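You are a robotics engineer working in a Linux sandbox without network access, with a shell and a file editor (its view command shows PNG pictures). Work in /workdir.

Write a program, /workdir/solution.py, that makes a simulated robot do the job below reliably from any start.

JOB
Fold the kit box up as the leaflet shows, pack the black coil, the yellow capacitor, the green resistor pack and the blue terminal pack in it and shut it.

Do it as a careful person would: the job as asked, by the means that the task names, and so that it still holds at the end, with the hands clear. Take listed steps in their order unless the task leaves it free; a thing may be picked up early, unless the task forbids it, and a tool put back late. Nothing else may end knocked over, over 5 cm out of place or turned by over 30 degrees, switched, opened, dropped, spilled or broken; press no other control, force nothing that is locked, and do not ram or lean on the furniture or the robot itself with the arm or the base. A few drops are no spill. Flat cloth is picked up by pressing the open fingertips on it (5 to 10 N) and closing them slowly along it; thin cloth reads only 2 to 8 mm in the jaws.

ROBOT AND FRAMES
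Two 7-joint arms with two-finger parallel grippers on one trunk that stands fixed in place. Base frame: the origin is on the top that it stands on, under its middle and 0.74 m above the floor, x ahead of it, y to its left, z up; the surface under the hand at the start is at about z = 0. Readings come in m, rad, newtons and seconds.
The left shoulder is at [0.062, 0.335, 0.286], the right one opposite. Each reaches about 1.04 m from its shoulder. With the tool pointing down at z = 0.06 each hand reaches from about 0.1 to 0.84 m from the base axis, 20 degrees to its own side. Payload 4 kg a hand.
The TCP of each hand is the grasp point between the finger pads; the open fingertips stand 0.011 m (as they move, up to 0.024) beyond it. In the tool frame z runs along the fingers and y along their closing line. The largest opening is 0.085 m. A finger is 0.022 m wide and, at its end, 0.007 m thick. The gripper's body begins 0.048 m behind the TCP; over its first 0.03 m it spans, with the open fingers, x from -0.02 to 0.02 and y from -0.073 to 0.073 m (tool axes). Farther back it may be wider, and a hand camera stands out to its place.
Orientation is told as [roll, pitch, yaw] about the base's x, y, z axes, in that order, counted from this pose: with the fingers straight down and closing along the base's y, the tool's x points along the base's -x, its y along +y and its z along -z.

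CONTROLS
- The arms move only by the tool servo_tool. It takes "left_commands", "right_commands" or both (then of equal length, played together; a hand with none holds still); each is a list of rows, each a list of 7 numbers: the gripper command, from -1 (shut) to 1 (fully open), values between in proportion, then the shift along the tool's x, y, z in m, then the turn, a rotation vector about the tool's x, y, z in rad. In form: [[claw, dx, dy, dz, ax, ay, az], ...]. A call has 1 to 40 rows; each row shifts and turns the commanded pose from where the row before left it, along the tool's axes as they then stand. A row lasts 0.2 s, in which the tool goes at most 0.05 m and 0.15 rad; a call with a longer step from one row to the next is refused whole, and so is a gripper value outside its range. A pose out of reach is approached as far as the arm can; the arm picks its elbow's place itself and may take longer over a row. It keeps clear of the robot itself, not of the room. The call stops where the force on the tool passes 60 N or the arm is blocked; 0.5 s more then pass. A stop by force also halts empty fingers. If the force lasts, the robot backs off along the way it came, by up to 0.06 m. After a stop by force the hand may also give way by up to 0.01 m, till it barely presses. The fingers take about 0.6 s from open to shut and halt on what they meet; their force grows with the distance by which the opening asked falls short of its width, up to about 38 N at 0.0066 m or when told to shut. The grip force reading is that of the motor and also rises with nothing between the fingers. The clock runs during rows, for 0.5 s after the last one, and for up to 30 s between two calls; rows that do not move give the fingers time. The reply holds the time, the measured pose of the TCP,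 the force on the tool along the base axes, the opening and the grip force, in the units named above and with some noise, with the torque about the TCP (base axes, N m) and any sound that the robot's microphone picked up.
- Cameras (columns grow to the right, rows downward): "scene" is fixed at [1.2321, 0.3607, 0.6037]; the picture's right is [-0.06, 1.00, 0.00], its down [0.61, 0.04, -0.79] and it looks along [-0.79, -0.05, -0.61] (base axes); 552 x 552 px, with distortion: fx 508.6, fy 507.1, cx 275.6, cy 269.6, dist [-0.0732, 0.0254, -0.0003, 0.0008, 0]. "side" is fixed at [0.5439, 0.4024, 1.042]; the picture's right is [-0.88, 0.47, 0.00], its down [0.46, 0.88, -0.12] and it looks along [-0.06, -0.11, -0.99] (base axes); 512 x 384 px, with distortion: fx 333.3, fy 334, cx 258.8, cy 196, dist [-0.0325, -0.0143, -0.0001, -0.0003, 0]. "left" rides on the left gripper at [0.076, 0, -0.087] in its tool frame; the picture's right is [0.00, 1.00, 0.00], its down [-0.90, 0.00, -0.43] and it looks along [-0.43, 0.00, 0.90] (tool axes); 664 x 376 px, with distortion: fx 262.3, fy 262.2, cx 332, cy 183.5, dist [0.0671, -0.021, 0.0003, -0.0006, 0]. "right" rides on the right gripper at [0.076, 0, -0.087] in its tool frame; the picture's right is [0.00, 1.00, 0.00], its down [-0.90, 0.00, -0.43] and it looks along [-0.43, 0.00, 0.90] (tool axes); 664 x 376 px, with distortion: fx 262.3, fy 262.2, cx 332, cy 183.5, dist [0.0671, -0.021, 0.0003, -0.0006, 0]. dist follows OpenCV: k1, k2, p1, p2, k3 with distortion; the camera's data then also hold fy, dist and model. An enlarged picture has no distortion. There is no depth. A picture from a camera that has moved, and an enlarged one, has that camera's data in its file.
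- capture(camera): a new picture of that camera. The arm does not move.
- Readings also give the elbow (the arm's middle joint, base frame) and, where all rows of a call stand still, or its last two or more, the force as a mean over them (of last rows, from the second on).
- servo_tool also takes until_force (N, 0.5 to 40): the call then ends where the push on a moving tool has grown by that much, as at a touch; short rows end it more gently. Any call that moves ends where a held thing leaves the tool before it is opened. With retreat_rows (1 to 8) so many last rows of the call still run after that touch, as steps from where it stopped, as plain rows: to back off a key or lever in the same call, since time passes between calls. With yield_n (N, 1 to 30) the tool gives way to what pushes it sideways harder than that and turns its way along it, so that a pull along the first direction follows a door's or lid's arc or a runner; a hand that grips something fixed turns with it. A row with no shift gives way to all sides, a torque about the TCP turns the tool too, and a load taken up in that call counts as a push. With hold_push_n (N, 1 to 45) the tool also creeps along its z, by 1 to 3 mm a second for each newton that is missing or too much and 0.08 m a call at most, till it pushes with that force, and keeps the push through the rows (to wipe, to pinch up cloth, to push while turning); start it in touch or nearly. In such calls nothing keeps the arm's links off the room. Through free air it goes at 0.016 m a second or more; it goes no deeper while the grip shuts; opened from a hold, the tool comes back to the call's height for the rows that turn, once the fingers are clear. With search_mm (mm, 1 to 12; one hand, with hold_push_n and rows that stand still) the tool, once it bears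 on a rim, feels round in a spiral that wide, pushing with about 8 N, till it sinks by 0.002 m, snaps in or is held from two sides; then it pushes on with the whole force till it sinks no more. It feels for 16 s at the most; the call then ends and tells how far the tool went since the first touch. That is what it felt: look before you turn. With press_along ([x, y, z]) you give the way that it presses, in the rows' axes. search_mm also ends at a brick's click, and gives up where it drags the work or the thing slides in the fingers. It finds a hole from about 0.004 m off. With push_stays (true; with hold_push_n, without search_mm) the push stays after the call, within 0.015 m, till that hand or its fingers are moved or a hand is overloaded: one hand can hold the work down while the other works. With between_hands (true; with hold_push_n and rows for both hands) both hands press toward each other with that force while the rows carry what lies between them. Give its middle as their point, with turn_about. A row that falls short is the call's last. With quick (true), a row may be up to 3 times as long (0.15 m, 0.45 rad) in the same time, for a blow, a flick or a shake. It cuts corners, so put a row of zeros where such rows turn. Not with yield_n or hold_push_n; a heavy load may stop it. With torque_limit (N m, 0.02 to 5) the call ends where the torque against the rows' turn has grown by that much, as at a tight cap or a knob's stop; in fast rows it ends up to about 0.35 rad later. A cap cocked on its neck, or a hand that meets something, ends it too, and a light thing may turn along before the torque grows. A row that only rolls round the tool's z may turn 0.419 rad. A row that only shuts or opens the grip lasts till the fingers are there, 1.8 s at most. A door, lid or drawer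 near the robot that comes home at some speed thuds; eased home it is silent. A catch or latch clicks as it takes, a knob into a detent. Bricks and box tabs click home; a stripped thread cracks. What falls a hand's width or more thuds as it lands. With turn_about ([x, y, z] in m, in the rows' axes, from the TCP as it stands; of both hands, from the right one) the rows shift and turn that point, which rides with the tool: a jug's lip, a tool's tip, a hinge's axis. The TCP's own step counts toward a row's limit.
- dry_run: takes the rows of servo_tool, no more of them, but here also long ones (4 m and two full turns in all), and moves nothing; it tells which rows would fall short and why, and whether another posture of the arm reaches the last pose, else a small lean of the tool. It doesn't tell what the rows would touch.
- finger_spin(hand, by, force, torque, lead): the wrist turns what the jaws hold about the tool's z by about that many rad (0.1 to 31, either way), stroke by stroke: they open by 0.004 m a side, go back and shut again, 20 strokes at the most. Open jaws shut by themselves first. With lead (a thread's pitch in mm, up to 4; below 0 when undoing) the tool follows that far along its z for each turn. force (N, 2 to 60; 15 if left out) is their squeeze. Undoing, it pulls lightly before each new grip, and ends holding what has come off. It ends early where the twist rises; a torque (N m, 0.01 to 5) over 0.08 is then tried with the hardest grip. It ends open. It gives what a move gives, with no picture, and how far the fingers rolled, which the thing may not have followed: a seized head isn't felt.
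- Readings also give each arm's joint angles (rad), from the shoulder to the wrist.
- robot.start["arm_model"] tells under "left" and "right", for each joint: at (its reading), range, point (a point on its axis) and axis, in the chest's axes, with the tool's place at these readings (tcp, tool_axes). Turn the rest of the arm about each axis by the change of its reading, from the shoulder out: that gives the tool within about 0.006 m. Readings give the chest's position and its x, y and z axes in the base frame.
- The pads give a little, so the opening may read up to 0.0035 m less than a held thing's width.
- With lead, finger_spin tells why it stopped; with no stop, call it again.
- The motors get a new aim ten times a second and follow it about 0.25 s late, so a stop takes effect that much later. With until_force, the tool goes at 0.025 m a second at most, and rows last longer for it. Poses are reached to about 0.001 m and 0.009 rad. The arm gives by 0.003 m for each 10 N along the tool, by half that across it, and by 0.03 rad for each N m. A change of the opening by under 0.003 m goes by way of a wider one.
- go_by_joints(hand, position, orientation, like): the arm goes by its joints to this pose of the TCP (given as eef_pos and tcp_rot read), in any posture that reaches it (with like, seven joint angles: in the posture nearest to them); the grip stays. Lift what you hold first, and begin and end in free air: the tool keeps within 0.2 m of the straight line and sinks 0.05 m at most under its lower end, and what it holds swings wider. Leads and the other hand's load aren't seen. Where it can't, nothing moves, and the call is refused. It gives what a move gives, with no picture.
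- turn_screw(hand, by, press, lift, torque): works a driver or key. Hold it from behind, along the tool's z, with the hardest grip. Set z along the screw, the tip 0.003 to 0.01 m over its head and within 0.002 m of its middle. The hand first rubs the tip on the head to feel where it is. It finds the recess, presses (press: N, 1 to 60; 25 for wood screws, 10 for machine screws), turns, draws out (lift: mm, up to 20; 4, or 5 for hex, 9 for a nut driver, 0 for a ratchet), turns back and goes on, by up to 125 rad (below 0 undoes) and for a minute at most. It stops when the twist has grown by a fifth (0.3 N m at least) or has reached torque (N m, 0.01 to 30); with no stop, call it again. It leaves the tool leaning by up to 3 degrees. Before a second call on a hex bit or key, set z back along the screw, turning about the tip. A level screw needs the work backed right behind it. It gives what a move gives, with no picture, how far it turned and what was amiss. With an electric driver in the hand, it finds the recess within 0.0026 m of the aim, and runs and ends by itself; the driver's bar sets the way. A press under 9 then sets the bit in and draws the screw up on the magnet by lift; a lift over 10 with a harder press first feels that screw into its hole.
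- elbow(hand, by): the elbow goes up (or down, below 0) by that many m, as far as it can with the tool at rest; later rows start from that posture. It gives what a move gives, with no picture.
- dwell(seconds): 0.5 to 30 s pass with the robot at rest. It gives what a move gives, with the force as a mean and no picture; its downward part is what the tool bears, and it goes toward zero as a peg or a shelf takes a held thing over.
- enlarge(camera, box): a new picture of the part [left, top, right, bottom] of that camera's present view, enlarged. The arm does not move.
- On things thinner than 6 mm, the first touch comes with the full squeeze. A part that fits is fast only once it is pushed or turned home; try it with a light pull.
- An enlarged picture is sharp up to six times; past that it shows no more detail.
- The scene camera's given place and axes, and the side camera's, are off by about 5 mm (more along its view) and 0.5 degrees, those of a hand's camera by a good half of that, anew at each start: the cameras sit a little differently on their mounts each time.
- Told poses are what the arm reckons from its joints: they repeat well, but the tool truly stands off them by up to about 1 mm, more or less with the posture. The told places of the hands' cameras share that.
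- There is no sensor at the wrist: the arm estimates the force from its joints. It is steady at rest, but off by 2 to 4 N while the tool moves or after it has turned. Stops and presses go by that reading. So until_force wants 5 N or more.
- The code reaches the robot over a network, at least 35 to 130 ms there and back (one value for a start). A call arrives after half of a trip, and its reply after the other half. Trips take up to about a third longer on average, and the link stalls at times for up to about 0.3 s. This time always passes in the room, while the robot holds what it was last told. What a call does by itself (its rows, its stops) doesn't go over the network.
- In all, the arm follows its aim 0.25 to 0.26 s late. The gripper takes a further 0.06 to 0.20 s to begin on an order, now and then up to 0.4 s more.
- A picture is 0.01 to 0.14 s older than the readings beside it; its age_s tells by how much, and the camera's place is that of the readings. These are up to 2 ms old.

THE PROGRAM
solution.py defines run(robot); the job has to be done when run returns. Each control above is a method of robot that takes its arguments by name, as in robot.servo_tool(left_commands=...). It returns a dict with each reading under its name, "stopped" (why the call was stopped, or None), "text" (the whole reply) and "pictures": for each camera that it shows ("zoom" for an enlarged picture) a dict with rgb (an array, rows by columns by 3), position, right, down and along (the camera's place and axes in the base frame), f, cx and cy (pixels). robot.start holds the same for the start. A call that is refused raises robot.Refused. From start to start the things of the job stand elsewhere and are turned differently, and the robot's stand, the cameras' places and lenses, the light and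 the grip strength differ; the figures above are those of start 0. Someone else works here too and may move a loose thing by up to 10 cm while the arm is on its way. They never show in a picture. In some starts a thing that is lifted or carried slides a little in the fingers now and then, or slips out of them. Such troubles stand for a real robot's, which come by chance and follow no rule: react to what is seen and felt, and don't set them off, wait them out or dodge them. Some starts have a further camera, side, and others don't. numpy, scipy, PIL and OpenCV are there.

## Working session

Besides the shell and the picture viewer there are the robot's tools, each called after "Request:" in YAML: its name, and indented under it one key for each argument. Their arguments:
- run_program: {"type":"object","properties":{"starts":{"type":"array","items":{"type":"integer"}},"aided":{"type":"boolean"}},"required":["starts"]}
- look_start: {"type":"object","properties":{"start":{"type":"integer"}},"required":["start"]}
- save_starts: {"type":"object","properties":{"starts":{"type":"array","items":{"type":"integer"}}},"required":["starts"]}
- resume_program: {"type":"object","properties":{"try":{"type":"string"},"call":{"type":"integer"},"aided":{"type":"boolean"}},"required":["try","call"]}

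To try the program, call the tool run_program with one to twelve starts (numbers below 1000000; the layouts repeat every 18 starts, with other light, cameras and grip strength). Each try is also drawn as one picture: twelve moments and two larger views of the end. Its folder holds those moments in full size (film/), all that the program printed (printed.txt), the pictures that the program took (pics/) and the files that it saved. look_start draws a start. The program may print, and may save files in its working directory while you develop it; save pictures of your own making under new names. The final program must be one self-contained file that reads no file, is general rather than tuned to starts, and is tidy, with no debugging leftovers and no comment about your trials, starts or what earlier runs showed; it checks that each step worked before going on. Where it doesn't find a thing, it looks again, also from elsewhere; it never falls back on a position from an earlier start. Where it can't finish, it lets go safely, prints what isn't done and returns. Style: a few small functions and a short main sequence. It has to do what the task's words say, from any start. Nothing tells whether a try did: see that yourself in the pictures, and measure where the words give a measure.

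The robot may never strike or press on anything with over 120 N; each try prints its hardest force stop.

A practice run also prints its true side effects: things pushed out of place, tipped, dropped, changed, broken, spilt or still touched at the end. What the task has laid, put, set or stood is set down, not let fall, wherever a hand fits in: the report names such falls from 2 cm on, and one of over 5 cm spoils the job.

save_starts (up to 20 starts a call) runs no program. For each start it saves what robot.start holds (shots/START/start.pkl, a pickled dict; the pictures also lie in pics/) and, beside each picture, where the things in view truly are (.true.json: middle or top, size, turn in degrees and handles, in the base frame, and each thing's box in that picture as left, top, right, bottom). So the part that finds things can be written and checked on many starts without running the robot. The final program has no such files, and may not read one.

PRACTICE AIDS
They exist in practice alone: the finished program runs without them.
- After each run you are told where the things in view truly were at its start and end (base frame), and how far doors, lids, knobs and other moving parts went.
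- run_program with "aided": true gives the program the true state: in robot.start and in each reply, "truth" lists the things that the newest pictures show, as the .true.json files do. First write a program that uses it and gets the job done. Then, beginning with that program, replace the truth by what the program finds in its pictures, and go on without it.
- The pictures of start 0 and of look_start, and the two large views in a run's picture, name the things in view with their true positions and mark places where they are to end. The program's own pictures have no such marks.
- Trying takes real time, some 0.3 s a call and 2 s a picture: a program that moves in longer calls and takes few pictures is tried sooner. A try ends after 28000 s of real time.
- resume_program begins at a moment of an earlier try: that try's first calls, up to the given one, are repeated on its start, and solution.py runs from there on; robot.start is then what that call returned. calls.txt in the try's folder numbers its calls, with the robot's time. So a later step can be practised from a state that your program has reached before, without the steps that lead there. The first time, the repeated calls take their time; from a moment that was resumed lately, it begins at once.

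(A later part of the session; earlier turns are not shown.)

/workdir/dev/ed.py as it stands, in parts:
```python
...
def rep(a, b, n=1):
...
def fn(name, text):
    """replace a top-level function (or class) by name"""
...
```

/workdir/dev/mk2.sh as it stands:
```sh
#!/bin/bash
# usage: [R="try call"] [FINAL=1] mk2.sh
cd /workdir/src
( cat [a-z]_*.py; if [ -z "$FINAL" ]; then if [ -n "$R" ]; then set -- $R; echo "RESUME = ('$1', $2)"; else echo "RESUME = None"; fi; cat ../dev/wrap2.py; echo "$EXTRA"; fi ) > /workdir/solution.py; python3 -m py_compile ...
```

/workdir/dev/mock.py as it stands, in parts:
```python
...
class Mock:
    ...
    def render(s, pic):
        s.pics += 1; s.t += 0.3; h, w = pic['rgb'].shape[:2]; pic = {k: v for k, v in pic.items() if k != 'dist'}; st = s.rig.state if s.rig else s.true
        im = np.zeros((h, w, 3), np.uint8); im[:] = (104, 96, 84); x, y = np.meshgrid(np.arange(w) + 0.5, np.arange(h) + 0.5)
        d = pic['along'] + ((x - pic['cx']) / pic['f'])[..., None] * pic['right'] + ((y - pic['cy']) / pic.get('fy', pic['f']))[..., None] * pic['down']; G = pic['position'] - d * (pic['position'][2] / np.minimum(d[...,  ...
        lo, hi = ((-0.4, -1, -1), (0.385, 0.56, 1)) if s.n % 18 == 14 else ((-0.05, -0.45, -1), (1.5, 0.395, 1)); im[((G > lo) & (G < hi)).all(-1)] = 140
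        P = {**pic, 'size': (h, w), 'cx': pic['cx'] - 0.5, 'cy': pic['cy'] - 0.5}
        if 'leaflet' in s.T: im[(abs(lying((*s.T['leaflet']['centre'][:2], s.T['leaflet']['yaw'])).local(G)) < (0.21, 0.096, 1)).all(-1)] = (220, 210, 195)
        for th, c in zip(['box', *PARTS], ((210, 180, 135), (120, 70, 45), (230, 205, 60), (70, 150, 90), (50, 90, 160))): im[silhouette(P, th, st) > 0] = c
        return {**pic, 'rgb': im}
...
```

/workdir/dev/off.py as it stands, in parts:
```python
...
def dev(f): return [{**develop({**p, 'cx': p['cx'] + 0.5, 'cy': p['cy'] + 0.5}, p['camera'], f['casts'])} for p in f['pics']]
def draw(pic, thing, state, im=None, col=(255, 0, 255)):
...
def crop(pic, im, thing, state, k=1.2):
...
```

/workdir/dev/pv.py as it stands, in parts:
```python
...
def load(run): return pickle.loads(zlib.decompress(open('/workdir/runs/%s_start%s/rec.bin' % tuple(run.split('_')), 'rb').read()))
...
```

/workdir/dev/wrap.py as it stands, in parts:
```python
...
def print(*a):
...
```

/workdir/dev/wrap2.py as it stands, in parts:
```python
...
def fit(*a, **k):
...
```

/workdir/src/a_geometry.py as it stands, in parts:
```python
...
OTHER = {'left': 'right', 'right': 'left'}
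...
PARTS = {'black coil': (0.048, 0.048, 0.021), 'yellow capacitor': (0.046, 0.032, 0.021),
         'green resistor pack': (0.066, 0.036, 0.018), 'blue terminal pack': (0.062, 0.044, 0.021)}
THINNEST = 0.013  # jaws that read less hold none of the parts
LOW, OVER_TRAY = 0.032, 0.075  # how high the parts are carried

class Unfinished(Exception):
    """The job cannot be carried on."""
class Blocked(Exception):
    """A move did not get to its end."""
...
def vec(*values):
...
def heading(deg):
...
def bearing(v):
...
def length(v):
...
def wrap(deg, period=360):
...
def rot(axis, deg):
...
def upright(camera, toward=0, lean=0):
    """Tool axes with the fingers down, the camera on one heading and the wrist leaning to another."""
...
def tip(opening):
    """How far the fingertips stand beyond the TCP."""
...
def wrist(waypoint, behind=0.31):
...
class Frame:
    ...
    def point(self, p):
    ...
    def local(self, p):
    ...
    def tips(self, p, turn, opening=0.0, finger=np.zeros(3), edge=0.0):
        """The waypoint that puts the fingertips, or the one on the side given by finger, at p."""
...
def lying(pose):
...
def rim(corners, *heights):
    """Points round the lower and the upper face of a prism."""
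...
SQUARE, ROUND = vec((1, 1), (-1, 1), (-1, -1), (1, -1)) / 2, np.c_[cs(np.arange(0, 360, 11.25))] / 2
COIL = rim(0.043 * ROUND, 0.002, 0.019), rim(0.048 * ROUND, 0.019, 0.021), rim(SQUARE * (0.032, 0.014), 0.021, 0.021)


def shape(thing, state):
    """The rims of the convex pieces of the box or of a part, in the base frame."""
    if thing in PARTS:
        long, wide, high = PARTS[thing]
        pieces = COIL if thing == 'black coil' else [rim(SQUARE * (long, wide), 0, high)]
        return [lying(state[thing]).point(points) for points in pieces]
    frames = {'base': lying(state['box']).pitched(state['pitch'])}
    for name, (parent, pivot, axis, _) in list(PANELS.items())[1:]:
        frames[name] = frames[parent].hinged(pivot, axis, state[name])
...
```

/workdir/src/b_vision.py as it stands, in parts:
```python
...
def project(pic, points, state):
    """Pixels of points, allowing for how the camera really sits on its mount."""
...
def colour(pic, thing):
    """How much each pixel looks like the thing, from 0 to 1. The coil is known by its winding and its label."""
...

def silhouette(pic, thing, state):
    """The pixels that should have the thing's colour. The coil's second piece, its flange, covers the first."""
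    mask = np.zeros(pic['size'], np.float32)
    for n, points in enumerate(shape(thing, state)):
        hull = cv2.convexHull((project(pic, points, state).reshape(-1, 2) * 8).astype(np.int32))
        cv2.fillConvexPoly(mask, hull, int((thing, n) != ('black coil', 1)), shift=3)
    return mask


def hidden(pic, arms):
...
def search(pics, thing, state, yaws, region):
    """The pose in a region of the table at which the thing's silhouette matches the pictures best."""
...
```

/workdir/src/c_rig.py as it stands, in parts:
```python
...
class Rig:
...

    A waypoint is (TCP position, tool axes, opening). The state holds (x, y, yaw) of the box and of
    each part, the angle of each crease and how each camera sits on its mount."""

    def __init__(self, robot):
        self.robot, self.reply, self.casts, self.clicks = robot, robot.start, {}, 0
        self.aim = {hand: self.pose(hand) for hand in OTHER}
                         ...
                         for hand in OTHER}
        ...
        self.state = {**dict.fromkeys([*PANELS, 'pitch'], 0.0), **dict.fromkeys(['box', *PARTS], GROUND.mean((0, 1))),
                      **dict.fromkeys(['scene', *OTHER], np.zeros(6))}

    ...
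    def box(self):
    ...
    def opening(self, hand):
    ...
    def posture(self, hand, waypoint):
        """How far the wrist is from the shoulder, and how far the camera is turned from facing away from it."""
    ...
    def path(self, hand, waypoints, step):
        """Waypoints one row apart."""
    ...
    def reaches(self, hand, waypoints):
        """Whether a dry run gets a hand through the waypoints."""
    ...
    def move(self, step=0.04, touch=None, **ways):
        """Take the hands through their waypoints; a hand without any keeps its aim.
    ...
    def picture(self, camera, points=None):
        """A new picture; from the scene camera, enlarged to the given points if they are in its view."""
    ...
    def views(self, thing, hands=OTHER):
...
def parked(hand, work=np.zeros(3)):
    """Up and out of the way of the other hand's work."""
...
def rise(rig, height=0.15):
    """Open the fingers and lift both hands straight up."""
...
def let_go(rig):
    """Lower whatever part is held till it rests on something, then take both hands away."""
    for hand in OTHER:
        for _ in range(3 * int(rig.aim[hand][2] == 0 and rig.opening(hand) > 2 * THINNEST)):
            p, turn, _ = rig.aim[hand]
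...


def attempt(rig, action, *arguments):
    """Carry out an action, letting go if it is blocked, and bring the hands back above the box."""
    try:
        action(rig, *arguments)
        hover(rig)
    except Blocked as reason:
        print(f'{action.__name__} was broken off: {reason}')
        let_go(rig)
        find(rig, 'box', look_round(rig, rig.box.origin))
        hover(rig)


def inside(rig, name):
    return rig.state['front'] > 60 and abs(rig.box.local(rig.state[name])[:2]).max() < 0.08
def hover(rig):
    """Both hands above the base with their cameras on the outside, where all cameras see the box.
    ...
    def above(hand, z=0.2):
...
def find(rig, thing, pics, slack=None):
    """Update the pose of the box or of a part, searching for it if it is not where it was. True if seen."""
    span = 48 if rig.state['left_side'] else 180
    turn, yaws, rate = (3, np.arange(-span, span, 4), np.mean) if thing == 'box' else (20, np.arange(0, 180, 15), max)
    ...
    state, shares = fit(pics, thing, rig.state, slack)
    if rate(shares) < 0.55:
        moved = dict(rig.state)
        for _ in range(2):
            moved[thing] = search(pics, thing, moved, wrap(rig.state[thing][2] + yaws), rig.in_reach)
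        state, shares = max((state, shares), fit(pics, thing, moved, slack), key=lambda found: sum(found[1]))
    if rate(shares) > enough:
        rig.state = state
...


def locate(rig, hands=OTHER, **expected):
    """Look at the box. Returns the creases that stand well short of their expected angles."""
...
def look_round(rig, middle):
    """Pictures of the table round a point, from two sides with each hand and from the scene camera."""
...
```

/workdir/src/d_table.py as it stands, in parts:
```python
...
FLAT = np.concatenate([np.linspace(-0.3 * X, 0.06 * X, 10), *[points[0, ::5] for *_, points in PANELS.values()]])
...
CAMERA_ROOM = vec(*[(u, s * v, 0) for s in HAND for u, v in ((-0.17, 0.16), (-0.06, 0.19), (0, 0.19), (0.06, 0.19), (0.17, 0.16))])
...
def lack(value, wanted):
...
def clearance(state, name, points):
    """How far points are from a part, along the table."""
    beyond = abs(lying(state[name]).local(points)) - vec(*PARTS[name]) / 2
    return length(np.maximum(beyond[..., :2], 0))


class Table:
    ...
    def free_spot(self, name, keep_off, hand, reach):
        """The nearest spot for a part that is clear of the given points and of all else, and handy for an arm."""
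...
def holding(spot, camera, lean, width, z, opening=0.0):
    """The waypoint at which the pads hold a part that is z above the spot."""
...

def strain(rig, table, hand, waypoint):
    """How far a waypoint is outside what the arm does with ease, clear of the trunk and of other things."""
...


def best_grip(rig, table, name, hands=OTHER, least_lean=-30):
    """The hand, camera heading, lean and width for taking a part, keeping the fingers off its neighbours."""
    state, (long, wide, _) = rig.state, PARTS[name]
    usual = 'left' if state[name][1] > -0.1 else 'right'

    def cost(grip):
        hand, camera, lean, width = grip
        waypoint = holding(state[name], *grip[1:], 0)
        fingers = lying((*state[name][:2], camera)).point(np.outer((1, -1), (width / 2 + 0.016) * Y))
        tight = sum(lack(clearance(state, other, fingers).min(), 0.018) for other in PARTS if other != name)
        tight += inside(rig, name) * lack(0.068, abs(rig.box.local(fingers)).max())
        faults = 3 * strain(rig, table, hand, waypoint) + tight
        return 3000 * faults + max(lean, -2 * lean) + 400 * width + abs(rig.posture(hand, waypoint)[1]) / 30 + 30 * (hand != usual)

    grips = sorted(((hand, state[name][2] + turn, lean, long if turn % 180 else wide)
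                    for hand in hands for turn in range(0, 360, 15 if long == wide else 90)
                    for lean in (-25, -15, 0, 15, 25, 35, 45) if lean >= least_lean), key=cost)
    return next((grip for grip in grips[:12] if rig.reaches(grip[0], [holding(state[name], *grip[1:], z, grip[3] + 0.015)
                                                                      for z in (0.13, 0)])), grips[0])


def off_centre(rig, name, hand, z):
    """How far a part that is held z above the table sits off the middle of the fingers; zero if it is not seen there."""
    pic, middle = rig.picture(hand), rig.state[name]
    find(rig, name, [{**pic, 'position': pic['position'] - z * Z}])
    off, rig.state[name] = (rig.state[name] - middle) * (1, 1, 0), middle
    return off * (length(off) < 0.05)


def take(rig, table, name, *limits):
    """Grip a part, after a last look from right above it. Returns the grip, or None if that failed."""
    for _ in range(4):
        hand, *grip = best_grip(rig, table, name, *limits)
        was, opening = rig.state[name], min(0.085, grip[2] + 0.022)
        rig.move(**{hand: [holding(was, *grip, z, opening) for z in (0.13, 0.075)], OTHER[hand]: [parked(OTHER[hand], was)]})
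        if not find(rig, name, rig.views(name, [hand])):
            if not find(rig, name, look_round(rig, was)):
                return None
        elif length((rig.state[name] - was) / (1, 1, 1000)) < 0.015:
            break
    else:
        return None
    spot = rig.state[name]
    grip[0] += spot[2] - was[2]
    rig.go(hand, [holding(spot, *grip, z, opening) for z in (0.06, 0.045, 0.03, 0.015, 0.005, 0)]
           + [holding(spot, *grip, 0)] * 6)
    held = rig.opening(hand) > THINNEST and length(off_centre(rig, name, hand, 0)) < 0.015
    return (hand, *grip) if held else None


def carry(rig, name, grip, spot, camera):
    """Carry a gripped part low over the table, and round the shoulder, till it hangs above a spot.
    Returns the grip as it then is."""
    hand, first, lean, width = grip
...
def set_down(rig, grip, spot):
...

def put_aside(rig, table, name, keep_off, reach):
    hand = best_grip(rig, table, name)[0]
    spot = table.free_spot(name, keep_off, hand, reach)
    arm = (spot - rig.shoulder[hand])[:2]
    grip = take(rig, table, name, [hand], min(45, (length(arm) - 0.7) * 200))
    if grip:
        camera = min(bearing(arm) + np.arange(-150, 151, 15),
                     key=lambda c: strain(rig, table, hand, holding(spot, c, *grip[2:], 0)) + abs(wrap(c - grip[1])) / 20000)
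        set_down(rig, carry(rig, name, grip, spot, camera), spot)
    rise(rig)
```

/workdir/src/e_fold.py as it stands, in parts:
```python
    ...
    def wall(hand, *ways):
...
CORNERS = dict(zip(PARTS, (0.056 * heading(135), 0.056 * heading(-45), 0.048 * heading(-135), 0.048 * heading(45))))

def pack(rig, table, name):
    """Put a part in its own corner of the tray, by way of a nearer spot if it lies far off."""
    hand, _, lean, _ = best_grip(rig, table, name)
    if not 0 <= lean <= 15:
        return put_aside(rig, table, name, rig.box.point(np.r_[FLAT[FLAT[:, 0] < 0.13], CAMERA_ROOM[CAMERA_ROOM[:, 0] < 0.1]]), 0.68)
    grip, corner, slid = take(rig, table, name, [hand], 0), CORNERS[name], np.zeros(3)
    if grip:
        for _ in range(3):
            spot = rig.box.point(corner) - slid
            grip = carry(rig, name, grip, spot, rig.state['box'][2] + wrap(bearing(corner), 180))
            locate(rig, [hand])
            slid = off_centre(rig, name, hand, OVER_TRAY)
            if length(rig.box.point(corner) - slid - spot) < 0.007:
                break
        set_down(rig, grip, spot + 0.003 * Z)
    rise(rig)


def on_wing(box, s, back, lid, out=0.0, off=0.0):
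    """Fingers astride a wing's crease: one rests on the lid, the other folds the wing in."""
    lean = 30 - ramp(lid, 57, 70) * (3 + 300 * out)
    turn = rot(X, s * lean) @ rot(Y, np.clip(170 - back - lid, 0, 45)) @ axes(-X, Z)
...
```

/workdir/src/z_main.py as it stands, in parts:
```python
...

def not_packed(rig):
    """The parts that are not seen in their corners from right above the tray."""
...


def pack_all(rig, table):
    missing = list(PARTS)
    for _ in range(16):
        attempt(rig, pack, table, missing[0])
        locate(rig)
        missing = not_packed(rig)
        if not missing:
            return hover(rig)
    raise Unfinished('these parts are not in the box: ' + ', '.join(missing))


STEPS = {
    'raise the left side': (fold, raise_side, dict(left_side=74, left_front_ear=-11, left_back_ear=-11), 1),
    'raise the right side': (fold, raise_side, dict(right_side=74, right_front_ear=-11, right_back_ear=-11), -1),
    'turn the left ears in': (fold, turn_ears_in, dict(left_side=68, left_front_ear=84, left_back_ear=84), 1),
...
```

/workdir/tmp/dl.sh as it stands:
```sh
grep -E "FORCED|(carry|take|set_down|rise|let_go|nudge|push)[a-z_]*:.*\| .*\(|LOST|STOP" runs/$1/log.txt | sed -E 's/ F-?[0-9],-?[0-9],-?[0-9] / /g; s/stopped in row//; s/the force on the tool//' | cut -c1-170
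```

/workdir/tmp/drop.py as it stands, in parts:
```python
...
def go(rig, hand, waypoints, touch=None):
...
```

```bash
cd /workdir/src; PYTHONPATH=../dev python3 - <<'E'
from ed import *
rep("""COIL = rim(0.043 * ROUND, 0.002, 0.019), rim(0.048 * ROUND, 0.019, 0.021), rim(SQUARE * (0.032, 0.014), 0.021, 0.021)
""",'''COIL = (rim(0.048 * ROUND, 0, 0.002), rim(0.043 * ROUND, 0.002, 0.019),  # flange, winding
        rim(0.048 * ROUND, 0.019, 0.021), rim(SQUARE * (0.032, 0.014), 0.021, 0.021))  # flange, label
TUMBLES = np.eye(3), rot(X, 180), rot(X, 90), rot(X, -90), rot(Z, 90) @ rot(Y, 90)  # how a part can lie


def size(state, name):
    return np.round(abs(state[name, 'tumble']) @ PARTS[name], 3)
''',1)
rep('''        return [lying(state[thing]).point(points) for points in pieces]
''','''        middle = Frame(vec(*state[thing][:2], size(state, thing)[2] / 2), rot(Z, state[thing][2]) @ state[thing, 'tumble'])
        pieces = [middle.point(points - high / 2 * Z) for points in pieces]
        return [points for points in pieces if points[..., 2].max() > 0.003]
''',1)
fn('silhouette','''def silhouette(pic, thing, state):
    """The pixels that should have the thing's colour. The coil's black flanges only cover what is behind them."""
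    mask = np.zeros(pic['size'], np.float32)
    for points in sorted(shape(thing, state), key=lambda piece: -length(piece.mean((0, 1)) - pic['position'])):
        flange = thing == 'black coil' and length(points[0, 0] - points[0].mean(0)) > 0.023
        hull = cv2.convexHull((project(pic, points, state).reshape(-1, 2) * 8).astype(np.int32))
        cv2.fillConvexPoly(mask, hull, int(not flange), shift=3)
    return mask
''')
rep('''each part, the angle of each crease and how each camera sits on its mount."""''','''each part, how each part lies, the angle of each crease and how each camera sits on its mount."""''',1)
rep("self.robot, self.reply, self.casts, self.clicks = robot, robot.start, {}, 0","self.robot, self.reply, self.casts, self.clicks, self.fallen = robot, robot.start, {}, 0, set()",1)
rep("""**dict.fromkeys(['scene', *OTHER], np.zeros(6))}""","""**dict.fromkeys(['scene', *OTHER], np.zeros(6)), **{(name, 'tumble'): TUMBLES[0] for name in PARTS}}""",1)
rep('''    """Update the pose of the box or of a part, searching for it if it is not where it was. True if seen."""''',
'''    """Update the pose of the box or of a part, searching for it if it is not where it was. True if seen.
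    A part that has fallen may lie on any of its sides."""''',1)
rep('''    if rate(shares) < 0.55:
        moved = dict(rig.state)
        for _ in range(2):
            moved[thing] = search(pics, thing, moved, wrap(rig.state[thing][2] + yaws), rig.in_reach)
        state, shares = max((state, shares), fit(pics, thing, moved, slack), key=lambda found: sum(found[1]))
''','''    fallen = thing in rig.fallen
    if rate(shares) < (0.8 if fallen else 0.55):
        for tumble in TUMBLES if fallen else TUMBLES[:1]:
            moved = {**rig.state, (thing, 'tumble'): tumble}
            for _ in range(2):
                moved[thing] = search(pics, thing, moved, wrap(rig.state[thing][2] + yaws), rig.in_reach)
            found = fit(pics, thing, moved, slack)
            if sum(found[1]) > sum(shares) + 0.05:
                state, shares = found
''',1)
rep("    beyond = abs(lying(state[name]).local(points)) - vec(*PARTS[name]) / 2","    beyond = abs(lying(state[name]).local(points)) - size(state, name) / 2",1)
fn('attempt','''def attempt(rig, action, *arguments):
    """Carry out an action, letting go if it is blocked, and bring the hands back above the box."""
    try:
        result = action(rig, *arguments)
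        hover(rig)
        return result
    except Blocked as reason:
        print(f'{action.__name__} was broken off: {reason}')
        let_go(rig)
        find(rig, 'box', look_round(rig, rig.box.origin))
        hover(rig)
        return None
''')
rep('''def strain(rig, table, hand, waypoint):''','''def nearing(spot, camera, lean, width, spare, heights):
    """Waypoints on the way to a grip, along the fingers."""
    slant = np.tan(np.radians(lean)) * heading(camera)
    return [holding(spot - min(z, 0.06) * slant, camera, lean, width, z, min(0.085, width + spare)) for z in heights]


def scrape(points, waypoint):
    """How deep the fingers or the camera at a waypoint reach into a cloud of points."""
    x, y, z = Frame(*waypoint[:2]).local(points).T
    behind = tip(waypoint[2]) - z
    fingers = np.min([0.015 + 0.16 * behind - abs(x), waypoint[2] / 2 + 0.011 + 0.3 * behind - abs(y), 0.005 + behind], 0)
    camera = np.min([0.035 - abs(x - 0.08), 0.07 - abs(y), -0.065 - z], 0)
    return max(0, fingers.max(), camera.max())


def strain(rig, table, hand, waypoint):''',1)
fn('best_grip','''def best_grip(rig, table, name, hands=OTHER, least_lean=-30):
    """The hand, camera heading, lean and width for taking a part, keeping the hand off the box and the other parts.
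    A part that stands on edge is taken by its ends."""
    state, (long, wide, high) = rig.state, size(rig.state, name)
    usual = 'left' if state[name][1] > -0.1 else 'right'
    others = np.concatenate([piece.reshape(-1, 3) for thing in ('box', *PARTS) if thing != name for piece in shape(thing, state)])
    others = others[others[:, 2] > 0.008]

    def cost(grip):
        hand, _, lean, width = grip
        waypoint, = nearing(state[name], *grip[1:], spare(rig, name), [0])
        faults = 3 * strain(rig, table, hand, waypoint) + 2 * scrape(others, waypoint)
        return 3000 * faults + max(lean, -2 * lean) + 400 * width + abs(rig.posture(hand, waypoint)[1]) / 30 + 30 * (hand != usual)

    turns = (90, 270) if high > wide else range(0, 360, 15 if long == wide else 90)
    grips = sorted(((hand, state[name][2] + turn, lean, long if turn % 180 else wide) for hand in hands for turn in turns
                    for lean in (-25, -15, 0, 15, 25, 35, 45) if lean >= least_lean), key=cost)
    return next((grip for grip in grips[:12] if rig.reaches(grip[0], nearing(state[name], *grip[1:], 0.015, (0.13, 0.06, 0)))),
                grips[0])
''')
rep('''def best_grip(''','''def spare(rig, name):
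    """How much wider than a part the fingers open for it: less where it may lie close to a wall."""
    return 0.013 if name in rig.fallen or inside(rig, name) else 0.022


def best_grip(''',1)
fn('off_centre','''def off_centre(rig, name, hand, z):
    """How far a part that is held z above the table sits off the middle of the fingers; zero if it is not seen there."""
    pic, state = rig.picture(hand), rig.state
    find(rig, name, [{**pic, 'position': pic['position'] - z * Z}])
    off, rig.state = (rig.state[name] - state[name]) * (1, 1, 0), state
    return off * (length(off) < 0.05)
''')
fn('take','''def take(rig, table, name, *limits):
    """Grip a part, after a last look from right above it. Returns the grip, or None if that failed."""
    for _ in range(4):
        hand, *grip = best_grip(rig, table, name, *limits)
        was, lay = rig.state[name], size(rig.state, name)
        rig.move(**{hand: nearing(was, *grip, spare(rig, name), (0.13, 0.075)), OTHER[hand]: [parked(OTHER[hand], was)]})
        if not find(rig, name, rig.views(name, [hand])):
            if not find(rig, name, look_round(rig, was)):
                rig.fallen.add(name)
                return None
        elif length((rig.state[name] - was) / (1, 1, 1000)) < 0.015 and all(size(rig.state, name) == lay):
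            break
    else:
        return None
    spot = rig.state[name]
    grip[0] += spot[2] - was[2]
    way = nearing(spot, *grip, spare(rig, name), (0.06, 0))
    rig.go(hand, way[:1])
    if rig.go(hand, way[1:], touch=15) and length(rig.aim[hand][0] - way[1][0]) > 0.007:
        return None
    rig.go(hand, [(*rig.aim[hand][:2], 0)] * 5)
    held = abs(rig.opening(hand) - grip[2]) < 0.007 and length(off_centre(rig, name, hand, 0)) < 0.015
    return (hand, *grip) if held else None
''')
fn('carry','''def check_held(rig, name, hand):
    if rig.opening(hand) < 0.013:
        rig.fallen.add(name)
        raise Blocked(f'the {name} slipped out')


def carry(rig, name, grip, spot, camera, lean):
    """Carry a gripped part low over the table, and round the shoulder, till it hangs above a spot.
    Returns the grip as it then is."""
    hand, first, first_lean, width = grip
    start = rig.state[name] * (1, 1, 0)
    roll = rig.posture(hand, holding(spot, camera, lean, width, 0))[1] - rig.posture(hand, holding(start, *grip[1:], 0))[1]
    turn, waypoints = roll + wrap(camera - first - roll), []
    for share in np.linspace(0, 1, 2 + int(length(spot - start) / 0.04)):
        place, held = start + share * (spot - start), (first + share * turn, first_lean + share * (lean - first_lean), width)
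        arm = (wrist(holding(place, *held, 0)) - rig.shoulder[hand]) * (1, 1, 0)
        place += (0 < share < 1) * arm / length(arm) * lack(length(arm), 0.26)
        z = np.interp(abs(rig.box.local(place)).max(), (0.16, 0.2), (OVER_TRAY if rig.state['front'] else LOW, LOW))
        waypoints.append(holding(place, *held, z))
    rig.go(hand, waypoints)
    rig.state[name] = vec(*spot[:2], rig.state[name][2] + turn)
    check_held(rig, name, hand)
    return hand, camera, lean, width
''')
fn('set_down','''def set_down(rig, name, grip, spot):
    """Lower a part till it rests on something near the height of the spot, and let go."""
    hand, low = grip[0], holding(spot, *grip[1:], spot[2])
    if rig.go(hand, [low], touch=12) and rig.aim[hand][0][2] > low[0][2] + 0.012:
        check_held(rig, name, hand)
        rig.go(hand, [low], touch=15)
    check_held(rig, name, hand)
    p, turn, _ = rig.aim[hand]
    rig.go(hand, [(p + z * Z, turn, rig.opening(hand) + 0.008) for z in (0, 0, 0, 0, 0.02, 0.13)])
''')
fn('put_aside','''def put_aside(rig, table, name, keep_off, reach):
    """Move a part to a free spot. One that stands on edge is tilted on the way, so that it comes to lie flat."""
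    hand = best_grip(rig, table, name)[0]
    spot = table.free_spot(name, keep_off, hand, reach)
    arm = (spot - rig.shoulder[hand])[:2]
    grip = take(rig, table, name, [hand], min(45, (length(arm) - 0.7) * 200))
    if grip:
        _, first, lean, width = grip
        lean += on_edge(rig.state, name) * (45 if lean < 10 else -40)
        camera = min(bearing(arm) + np.arange(-150, 151, 15),
                     key=lambda c: strain(rig, table, hand, holding(spot, c, lean, width, 0)) + abs(wrap(c - first)) / 20000)
        set_down(rig, name, carry(rig, name, grip, spot, camera, lean), spot)
    rise(rig)
''')
rep("    turns = (90, 270) if high > wide else","    turns = (90, 270) if on_edge(state, name) else",1)
rep("state, (long, wide, high) = rig.state, size(rig.state, name)","state, (long, wide, _) = rig.state, size(rig.state, name)",1)
rep('''def shape(thing, state):''','''def on_edge(state, name):
    return size(state, name)[2] > min(PARTS[name])


def shape(thing, state):''',1)
fn('pack','''def pack(rig, table, name):
    """Put a part in its own corner of the tray, or first on a handier spot. True if it was set down in the tray."""
    hand, _, lean, _ = best_grip(rig, table, name)
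    if on_edge(rig.state, name) or not 0 <= lean <= 15:
        tray = np.r_[FLAT[FLAT[:, 0] < 0.13], CAMERA_ROOM[CAMERA_ROOM[:, 0] < 0.1]]
        put_aside(rig, table, name, rig.box.point(tray), 0.68)
        return False
    grip, corner, slid = take(rig, table, name, [hand]), CORNERS[name], np.zeros(3)
    fit_to_pack = grip and 0 <= grip[2] <= 25 and not on_edge(rig.state, name)
    if fit_to_pack:
        for _ in range(3):
            spot = rig.box.point(corner) - slid
            grip = carry(rig, name, grip, spot, rig.state['box'][2] + wrap(bearing(corner), 180), grip[2])
            locate(rig, [hand])
            slid = off_centre(rig, name, hand, OVER_TRAY)
            if length(rig.box.point(corner) - slid - spot) < 0.007:
                break
        set_down(rig, name, grip, spot + 0.003 * Z)
    rise(rig)
    return fit_to_pack
''')
rep("THINNEST = 0.013  # jaws that read less hold none of the parts\n","",1)
rep("2 * THINNEST","0.025",1)
fn('not_packed','''def seen_in_tray(rig):
    """How far from its corner each part lies that is seen in the tray from right above."""
    rig.move(left=[rig.box.tips(0.2 * Z, upright(0), 0.085)], right=[parked('right')])
    pics = [rig.picture('scene'), rig.picture('left')]
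    return {name: length((rig.box.point(corner) - rig.state[name])[:2])
            for name, corner in CORNERS.items() if find(rig, name, pics) and inside(rig, name)}
''')
fn('pack_all','''def pack_all(rig, table):
    """Pack part after part, and go back to any that is then not seen in its corner."""
    tries, astray = dict.fromkeys(PARTS, 0), list(PARTS)
    while astray:
        name = min(astray, key=lambda part: (tries[part] // 5, part not in rig.fallen))
        tries[name] += 1
        done = attempt(rig, pack, table, name)
        locate(rig)
        seen = seen_in_tray(rig)
        astray = [part for part in PARTS if tries[part] < 10 and (seen.get(part, 1) > 0.016 or part == name and not done)]
    hover(rig)
    if len(seen) < len(PARTS):
        raise Unfinished('these parts are not in the box: ' + ', '.join(PARTS.keys() - seen))
''')
E
cd ..; R="059_start373 125" EXTRA="SEED, NDROP, RANGE = 1, 2, (0.08, 0.15)
$(cat tmp/drop.py)" dev/mk2.sh; time python3 dev/mock.py 100 2>&1 | tail -5
```

```text
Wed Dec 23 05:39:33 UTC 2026
                                          ~~~~^^^^^^^^^^^^^^
  File "/workdir/solution.py", line 155, in size
    return np.round(abs(state[name, 'tumble']) @ PARTS[name], 3)
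                        ~~~~~^^^^^^^^^^^^^^^^
KeyError: ('black coil', 'tumble')
real	0m0.567s
user	0m0.557s
sys	0m0.114s
```

```bash
cd /workdir; cat dev/mock.py
```

```text
"""Offline dry run: perfect arms, flat-shaded pictures; the world follows the program's own expectations."""
import sys, glob, pickle, json, time
exec(compile(''.join(open(f).read() for f in sorted(glob.glob('/workdir/src/[a-z]_*.py'))), '/workdir/solution.py', 'exec'))
np.set_printoptions(precision=3, suppress=True, linewidth=200)
class Mock:
    class Refused(Exception): pass
    def __init__(s, n):
        s.start = pickle.load(open(f'/workdir/shots/{n}/start.pkl', 'rb')); T = {}; s.n = n; s.t = 0; s.calls = s.pics = 0; s.rig = None; s.warn = {}; s.trace = []
        for f in glob.glob(f'/workdir/shots/{n}/pics/*.true.json'):
            for t in json.load(open(f))['things']: T[t['name']] = t
        s.T = T; s.true = {**dict.fromkeys([*PANELS, 'pitch'], 0.0), 'box': vec(*T['kit box']['centre'][:2], wrap(T['kit box']['yaw'] - 90)), **{p: vec(*T[p]['centre'][:2], T[p]['yaw']) for p in PARTS}}
        s.p = {h: vec(*s.start[h + '_eef_pos']) for h in OTHER}; s.R = {h: Rotation.from_euler('xyz', s.start[h + '_tcp_rot']).as_matrix() @ FINGERS_DOWN for h in OTHER}
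        s.op = dict.fromkeys(OTHER, 0.085); s.q = {h: vec(*s.start[h + '_joint angles']) for h in OTHER}; s.pts = {h: s.fk(h, s.q[h])[2] for h in OTHER}
    def fk(s, h, q):
        m = s.start['arm_model'][h]; R = np.eye(3); t = vec(*s.start['chest position']); pts = []; axs = []
        for a, p, d in zip(np.array(m['axis']), np.array(m['point']), q - np.array(m['at'])):
            pts.append(R @ p + t); axs.append(R @ a); J = cv2.Rodrigues(a / length(a) * d)[0]; t = t + R @ (p - J @ p); R = R @ J
        return R @ m['tcp'] + t, R @ np.array(m['tool_axes']).T, np.array(pts), np.array(axs)
    def ik(s, h, n=6):
        q = s.q[h]; mid = np.radians([0, 0, 0, 73.5, 0, 0, 0]); half = np.radians([175, 126, 175, 71.5, 175, 117, 175])
        P, Q, pts, axs = s.fk(h, q); nul = np.linalg.svd(np.r_[np.cross(axs, P - pts).T, axs.T])[2][-1]
        q -= nul * np.clip(1.5 * nul @ (np.sign(q - mid) * np.maximum(0, abs(q - mid) - half + np.radians(16))), -0.12, 0.12)
        for i in range(n):
            P, Q, pts, axs = s.fk(h, q); e = np.r_[s.p[h] - P, cv2.Rodrigues(s.R[h] @ Q.T)[0].ravel()]
            if abs(e).max() < 5e-4: break
            J = np.r_[np.cross(axs, P - pts).T, axs.T]
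            d = J.T @ np.linalg.solve(J @ J.T + 1e-4 * np.eye(6), e); q += d * min(1, 0.3 / max(abs(d).max(), 1e-9))
        s.pts[h] = pts; return length(e[:3])
    def who(s):
        f = sys._getframe(2)
        while f.f_code.co_name in ('move', 'go'): f = f.f_back
        return '%s:%d' % (f.f_code.co_name, f.f_lineno - f.f_code.co_firstlineno)
    def body(s, h):
        F = Frame(s.p[h], s.R[h]); o = s.op[h] / 2; el, wr, sh = s.pts[h][3], F.point(-0.31 * Z), s.pts[h][1]
        B = [(F.point(vec(0, k * (o + 0.004), z)), r) for k in (1, -1) for z, r in ((0.012, 0.01), (-0.01, 0.012), (-0.03, 0.019))] + [(F.point(vec(0, k * 0.045, -0.06)), 0.022) for k in (1, -1)]
        B += [(F.point(vec(0.08, y, -0.095)), 0.022) for y in (-0.025, 0, 0.025)] + [(F.point(-z * Z), 0.04 if z < 0.13 else 0.046) for z in np.arange(0.09, 0.32, 0.03)]
        B += [(p, 0.046) for a, b in ((wr, el), (el, sh), (sh, sh * (1, 1, 0))) for p in np.linspace(a, b, 9)]
        return np.array([p for p, r in B]), np.array([r for p, r in B])
    def note(s, key, v, who):
        who = who.split(':')[0][:12]; s.warn[who, key] = max(s.warn.get((who, key), -1e9), round(float(v)))
    def reply(s):
        r = {'stopped': None, 'text': '', 'time': s.t, 'heard': 'click, click'}
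        for h in OTHER: r.update({h + '_eef_pos': np.maximum(s.p[h], (-9, -9, 0.024 if s.R[h][2, 2] < -0.999 and s.op[h] < 0.001 else -9)), h + '_tcp_rot': Rotation.from_matrix(s.R[h] @ FINGERS_DOWN).as_euler('xyz'), h + '_opening': max(s.op[h], s.floor), h + '_joint angles': s.q[h].copy(), h + '_elbow': s.pts[h][3], h + '_contact_force': (0, 0, 20)})
        return r
    floor = 0
    def servo_tool(s, **kw):
        who = s.who(); s.calls += 1; s.t += 0.6; s.floor = 0.04 if who[:4] in ('take', 'carr') else 0.0095 if who[:4] in ('lock', 'tip_') else 0.003
        for i in range(len(kw['left_commands'])):
            s.t += 0.2
            for h in OTHER:
                r = vec(*kw[h + '_commands'][i]); assert abs(r[0]) <= 1 and length(r[1:4]) <= 0.05 and length(r[4:]) <= 0.15
                s.op[h] = (r[0] + 1) * 0.0425; s.p[h] = s.p[h] + s.R[h] @ r[1:4]; s.R[h] = s.R[h] @ cv2.Rodrigues(r[4:])[0]; e = s.ik(h)
                if e > 0.003: s.note(h + ' short', e * 1000, who)
                for j, lim in enumerate((175, 126, 175, 145, 175, 117, 175)):
                    if abs(np.degrees(s.q[h][j])) > lim - 4: s.note('%s j%d' % (h, j + 1), abs(np.degrees(s.q[h][j])), who)
            (a, ra), (b, rb) = s.body('left'), s.body('right'); gap = (length(a[:, None] - b) - ra[:, None] - rb)
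            if gap.min() < 0.012: s.note('hands overlap', -gap.min() * 1000, who)
            for h, c, r in (('left', a, ra), ('right', b, rb)):
                g = (length(c[:, :2] + np.outer(c[:, 2] > 0.15, (0.06, 0))) - r - np.where(c[:, 2] < 0.15, 0.06, 0.025)).min()
                if g < 0.015: s.note(h + ' pole overlap', -g * 1000, who)
                if 'leaflet' in s.T:
                    L = lying((*s.T['leaflet']['centre'][:2], s.T['leaflet']['yaw'] + 180)).local(c) - vec(0, 0.096, 0); d = vec(0, -0.193, 0.265)
                    g = (length(L - np.clip(L @ d / (d @ d), 0, 1)[:, None] * d - np.clip(L[:, :1], -0.21, 0.21) * X) - r).min()
                    if g < 0.015: s.note(h + ' leaflet overlap', -g * 1000, who)
        return s.reply()
    def dry_run(s, **kw): return {}
    def go_by_joints(s, hand, position, orientation, like):
        s.p[hand] = vec(*position); s.R[hand] = Rotation.from_euler('xyz', orientation).as_matrix() @ FINGERS_DOWN; s.q[hand] = vec(*like); s.ik(hand, 60); s.t += 5; return s.reply()
    def render(s, pic):
        s.pics += 1; s.t += 0.3; h, w = pic['rgb'].shape[:2]; pic = {k: v for k, v in pic.items() if k != 'dist'}; st = s.rig.state if s.rig else s.true
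        im = np.zeros((h, w, 3), np.uint8); im[:] = (104, 96, 84); x, y = np.meshgrid(np.arange(w) + 0.5, np.arange(h) + 0.5)
        d = pic['along'] + ((x - pic['cx']) / pic['f'])[..., None] * pic['right'] + ((y - pic['cy']) / pic.get('fy', pic['f']))[..., None] * pic['down']; G = pic['position'] - d * (pic['position'][2] / np.minimum(d[..., 2:], -1e-6))
        lo, hi = ((-0.4, -1, -1), (0.385, 0.56, 1)) if s.n % 18 == 14 else ((-0.05, -0.45, -1), (1.5, 0.395, 1)); im[((G > lo) & (G < hi)).all(-1)] = 140
        P = {**pic, 'size': (h, w), 'cx': pic['cx'] - 0.5, 'cy': pic['cy'] - 0.5}
        if 'leaflet' in s.T: im[(abs(lying((*s.T['leaflet']['centre'][:2], s.T['leaflet']['yaw'])).local(G)) < (0.21, 0.096, 1)).all(-1)] = (220, 210, 195)
        for th, c in zip(['box', *PARTS], ((210, 180, 135), (120, 70, 45), (230, 205, 60), (70, 150, 90), (50, 90, 160))): im[silhouette(P, th, st) > 0] = c
        return {**pic, 'rgb': im}
    def capture(s, camera):
        pic = dict(s.start['pictures'][camera])
        if camera in OTHER: R = s.R[camera]; pic.update(position=s.p[camera] + R @ (0.076, 0, -0.087), right=R[:, 1], down=R @ (-0.902, 0, -0.431), along=R @ (-0.431, 0, 0.902))
        return {'pictures': {camera: s.render(pic)}}
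    def enlarge(s, camera, box):
        p = s.start['pictures'][camera]; k = 552 / max(box[2] - box[0], box[3] - box[1])
        return {'pictures': {'zoom': s.render({**p, 'f': p['f'] * k, 'fy': p['fy'] * k, 'cx': (p['cx'] - box[0]) * k, 'cy': (p['cy'] - box[1]) * k})}}
_survey, _slide, _carry = survey, slide, carry
def survey(rig):
    t = _survey(rig); rig.robot.rig = rig; print('  goal', t.work_place(), end=' '); return t
def slide(rig, *a): _slide(rig, *a); print('slid', rig.state['box'], end=' ')
def carry(rig, name, grip, spot, *a): print(name[:5], grip[0][0], '%.0f>%.0f/%d' % (wrap(grip[1]), wrap(a[0]), grip[2]), spot[:2], end=' '); return _carry(rig, name, grip, spot, *a)
if __name__ == '__main__':
    for n in map(int, sys.argv[1:]):
        m = Mock(n); t0 = time.time(); print(n, end=''); run(m); print('\n    %.0f s, %d calls, %d pics, cpu %.0f;' % (m.t, m.calls, m.pics, time.time() - t0), ', '.join('%s %s %d' % (*k, v) for k, v in list(m.warn.items())[:60]))
```

Request:
resume_program:
  try: "059_start373"
  call: 125
  aided: true

```text
start 373: the program ran to its end; ended at 1083 s after 653 calls; force stops 0; side effects: none; picture: runs/061_start373/film.png
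truly, at the start (base frame, m): kit box middle [0.428, 0.177, 0.002], turned 86.0 degrees; black coil middle [0.666, 0.323, 0.011], turned -84.0 degrees; kit box inside top [0.426, 0.177, 0.003], turned 86.0 degrees; yellow capacitor middle [0.771, 0.206, 0.011], turned -178.0 degrees; green resistor pack middle [0.731, 0.107, 0.009], turned -41.0 degrees; blue terminal pack middle [0.886, 0.166, 0.011], turned 166.0 degrees; leaflet middle [0.405, -0.159, 0.133], turned 173.0 degrees; kit box right side middle [0.437, 0.289, 0.002], turned to 0.0 degrees (shut 90.0, open 0.0); kit box right front ear middle [0.554, 0.28, 0.002], turned to -0.0 degrees (shut 90.0, open 0.0); kit box left side middle [0.419, 0.065, 0.002], turned to 0.0 degrees (shut 90.0, open 0.0); kit box right back ear middle [0.32, 0.298, 0.002], turned to 0.0 degrees (shut 90.0, open 0.0); kit box left back ear middle [0.303, 0.074, 0.002], turned to 0.0 degrees (shut 90.0, open 0.0); kit box left front ear middle [0.536, 0.056, 0.002], turned to -0.0 degrees (shut 90.0, open 0.0); kit box front wall middle [0.545, 0.168, 0.002], turned to -0.0 degrees (shut 90.0, open 0.0); kit box wall top middle [0.574, 0.166, 0.002], turned to -0.0 degrees (shut 90.0, open 0.0); kit box left lid wing middle [0.188, 0.093, 0.002], turned to 0.0 degrees (shut 90.0, open 0.0)
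truly, at the end (base frame, m): 
truly, parts that move: kit box right side turns from 90 (shut) to 0 (open) degrees: 0 at the start, 0 to 88.8 on the way, 88.8 at the end; kit box right front ear turns from 90 (shut) to 0 (open) degrees: -0 at the start, -0 to 89.6 on the way, 89.6 at the end; kit box left side turns from 90 (shut) to 0 (open) degrees: 0 at the start, 0 to 88.8 on the way, 88.8 at the end; kit box right back ear turns from 90 (shut) to 0 (open) degrees: 0 at the start, 0 to 83.1 on the way, 83.1 at the end; kit box left back ear turns from 90 (shut) to 0 (open) degrees: 0 at the start, 0 to 83.5 on the way, 83.5 at the end; kit box left front ear turns from 90 (shut) to 0 (open) degrees: -0 at the start, -0 to 89.6 on the way, 89.6 at the end; kit box front wall turns from 90 (shut) to 0 (open) degrees: -0 at the start, -0 to 89.5 on the way, 89.5 at the end; kit box wall top turns from 90 (shut) to 0 (open) degrees: -0 at the start, -0 to 81.5 on the way, 81.5 at the end
pack was broken off: the black coil slipped out
pack was broken off: the black coil slipped out
pack was broken off: the yellow capacitor slipped out
pack was broken off: the green resistor pack slipped out
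pack was broken off: the green resistor pack slipped out
pack was broken off: the blue terminal pack slipped out
pack was broken off: the blue terminal pack slipped out
Stopped: these parts are not in the box: yellow capacitor. Not done: pack the parts, shut the box.
```

```bash
cd /workdir; sed -i "s/for p in PARTS}}$/for p in PARTS}, **{(p, 'tumble'): TUMBLES[0] for p in PARTS}}/; s/s.floor = 0.04 if who\[:4\] in ('take', 'carr')/s.floor = s.width() if who[:4] == 'take' else 0.04 if who[:5] in ('carry', 'set_d')/; s/^    floor = 0$/    floor = 0\n    def width(s):\n        f = sys._getframe(2)\n        while f.f_code.co_name != 'take': f = f.f_back\n        return f.f_locals['grip'][2]/" dev/mock.py; bash tmp/dl.sh 061_start373 | head -70
```

```text
[134] FORCED DROP black coil 0.116
[135] 284s carry:13 L0 R85 | black(569,301,11 y-104 t0) lid=18
[161] FORCED DROP black coil 0.147
[189] 350s carry:13 L48 R85 | black(408,216,86 y-167 t0)
[193] 354s set_down:3 L48 R85 | black(407,216,14 y-167 t0)
[211] FORCED DROP yellow capacitor 0.09
[212] 381s carry:13 L0 R85 | yello(614,123,11 y-20 t180)
[244] 419s carry:13 L32 R85 | yello(617,133,71 y-20 t180)
[245] 422s set_down:3 L32 R85 | yello(617,134,11 y-20 t180)
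[269] 451s carry:13 L32 R85 | yello(618,134,71 y-20 t180)
[270] 454s set_down:3 L32 R85 | yello(617,134,11 y-20 t180)
[294] 483s carry:13 L32 R85 | yello(618,133,71 y-19 t180)
[295] 486s set_down:3 L32 R85 | yello(618,133,11 y-19 t180)
[316] 510s take:18 L45 R85 | yello(567,75,11 y-18 t180)
[334] FORCED DROP green resistor pack 0.146
[335] 538s carry:13 L0 R85 | green(599,124,9 y-7 t0)
[361] FORCED DROP green resistor pack 0.102
[362] 574s carry:13 L0 R85 | green(568,160,33 y-160 t90)
[392] 612s take:20 L40 R85 | green(567,161,33 y-69 t90)
[394] 614s carry:13 L40 R85 | green(606,160,93 y27 t50)
[395] 618s set_down:3 L40 R85 | green(606,160,31 y27 t50)
[396] 620s set_down:8 L48 R85 | green(589,151,9 y26 t0)
[419] 649s carry:13 L36 R85 | green(617,151,71 y25 t0)
[420] 652s set_down:3 L36 R85 | green(616,151,9 y25 t0)
[448] 680s carry:13 L36 R85 | green(631,167,56 y28 t0)
[449] 683s set_down:3 L36 R85 | green(631,167,9 y28 t0)
[469] 708s carry:13 L44 R85 | blue(740,240,42 y172 t0)
[470] 710s set_down:3 L44 R85 | blue(740,240,11 y172 t0)
[488] FORCED DROP blue terminal pack 0.11
[489] 735s carry:13 L0 R85 | blue(585,221,11 y-158 t0)
[515] FORCED DROP blue terminal pack 0.138
[543] 802s carry:13 L44 R85 | blue(481,208,86 y-139 t0)
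[547] 806s set_down:3 L44 R85 | blue(481,208,14 y-139 t0)
[571] 834s carry:13 L32 R85 | yello(648,75,43 y-24 t180)
[572] 836s set_down:3 L32 R85 | yello(647,75,11 y-24 t180)
[596] 865s carry:13 L32 R85 | yello(648,75,43 y-24 t180)
[597] 867s set_down:3 L32 R85 | yello(648,74,11 y-24 t180)
[621] 896s carry:13 L32 R85 | yello(648,74,43 y-24 t180)
[622] 898s set_down:3 L32 R85 | yello(648,74,11 y-24 t180)
[646] 927s carry:13 L32 R85 | yello(647,74,43 y-24 t180)
[647] 929s set_down:3 L32 R85 | yello(647,73,11 y-24 t180)
[671] 958s carry:13 L32 R85 | yello(648,74,43 y-24 t180)
[672] 960s set_down:3 L32 R85 | yello(648,74,11 y-24 t180)
```

```bash
cd /workdir; cat > tmp/tf.py <<'E'
import sys; sys.path.insert(0,'/workdir/dev')
from off import *
s,rec,F=load(sys.argv[1]); lo,hi=int(sys.argv[3]),int(sys.argv[4]); ims=[]
for f in F:
    if f['thing'].startswith(sys.argv[2]) and lo<=f['n']<=hi:
        n=f['thing']; k=[i for i,t in enumerate(TUMBLES) if np.allclose(t,f['now'][n,'tumble'])][0]; T=f['T'][n]
        print(f['n'],f['who'],'tumble',k,'true z%.0f t%.0f'%(T[3]*1000,T[4]),'err',(f['now'][n][:2]-T[:2])*1000,'%.0f'%wrap(f['now'][n][2]-T[2],180))
        if len(f['pics'])==2 and len(ims)<8:
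            for p in dev(f): ims.append(cv2.resize(crop(p,draw(p,n,f['now']),n,f['now']),(250,250)))
cv2.imwrite('/workdir/tmp/a.png',np.vstack([np.hstack((ims+[ims[0]*0]*4)[i:i+4]) for i in range(0,len(ims),4)])[...,::-1])
E
python3 tmp/tf.py 061_373 yel 212 270; grep "see yello" runs/061_start373/log.txt | sed -n 6,16p; grep "see green" runs/061_start373/log.txt | awk -F'[][]' '$2>362 && $2<450'
```

```text
229 pack_all tumble 2 true z11 t180 err [0.6 2.7] 1
235 put_aside tumble 0 true z11 t180 err [-1.3 -0.2] 0
239 put_aside tumble 0 true z11 t180 err [-2.4 -0.3] -0
243 take tumble 0 true z11 t180 err [-2.1  0.1] -0
254 pack_all tumble 2 true z11 t180 err [0.7 2.5] 1
260 put_aside tumble 0 true z11 t180 err [-1.2 -0.2] 0
264 put_aside tumble 0 true z11 t180 err [-2.3 -0.3] 0
268 take tumble 0 true z11 t180 err [-1.9  0.1] -0
[229]    see yello [0 0; 53 0; 53 0; 70 0; 70 0; 34 0] err 0.6 2.7 1.5 
[235]    see yello [17 74; 79 68; 79 68; 17 74; 17 74; 17 35] err -1.3 -0.2 0.3 
[239]    see yello [81 79] err -2.4 -0.3 -0.2 
[243]    see yello [72; 72; 72; 34; 34; 42] err -2.1 0.1 -0.4 
[254]    see yello [52 0; 56 0; 56 0; 72 0; 72 0; 42 0] err 0.7 2.5 0.9 
[260]    see yello [17 75; 79 56; 79 56; 17 74; 17 74; 14 34] err -1.2 -0.2 0.2 
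[264]    see yello [79 79; 81 79; 81 79; 63 28; 63 28; 19 28] err -2.3 -0.3 0.2 
[268]    see yello [68; 68; 68; 28; 28; 27] err -1.9 0.1 -0.5 
[279]    see yello [59 0; 50 0; 50 0; 68 0; 68 0; 35 0] err -0.7 3.4 1.0 
[285]    see yello [17 75; 79 63; 79 63; 17 76; 17 76; 19 37] err -1.8 0.2 0.4 
[289]    see yello [79 77; 81 77; 81 77; 61 24; 61 24; 20 34] err -2.4 0.2 0.4 
[379]    see green [0 0; 63 3; 63 3; 35 5; 35 5; 76 0] err -3.1 0.9 -84.0 
[385]    see green [0 57; 0 30; 0 30; 0 19; 0 19; 0 66] err -2.2 3.3 89.7 
[389]    see green [66 35; 32 25; 32 25; 8 53; 8 53; 66 35] err -2.0 1.1 -88.1 
[393]    see green [81] err -0.2 0.4 2.4 
[404]    see green [48 0; 54 6; 54 6; 30 47; 30 47; 59 0] err -3.0 1.1 -18.7 
[410]    see green [38 33; 74 86; 74 86; 51 51; 51 51; 70 11] err -2.3 0.7 0.2 
[414]    see green [85 81] err -2.1 0.8 0.2 
[418]    see green [85] err -0.5 -0.9 0.2 
[429]    see green [58 0; 57 0; 57 0; 34 0; 34 0; 76 0] err 13.4 10.7 -69.4 
[435]    see green [82 54] err 18.0 12.0 -87.3 
[439]    see green [73 33; 79 85; 79 85; 35 32; 35 32; 52 34] err -2.5 -0.4 1.7 
[443]    see green [84 72] err -2.6 1.0 -0.5 
[447]    see green [85] err -0.7 -0.9 -0.3 
```

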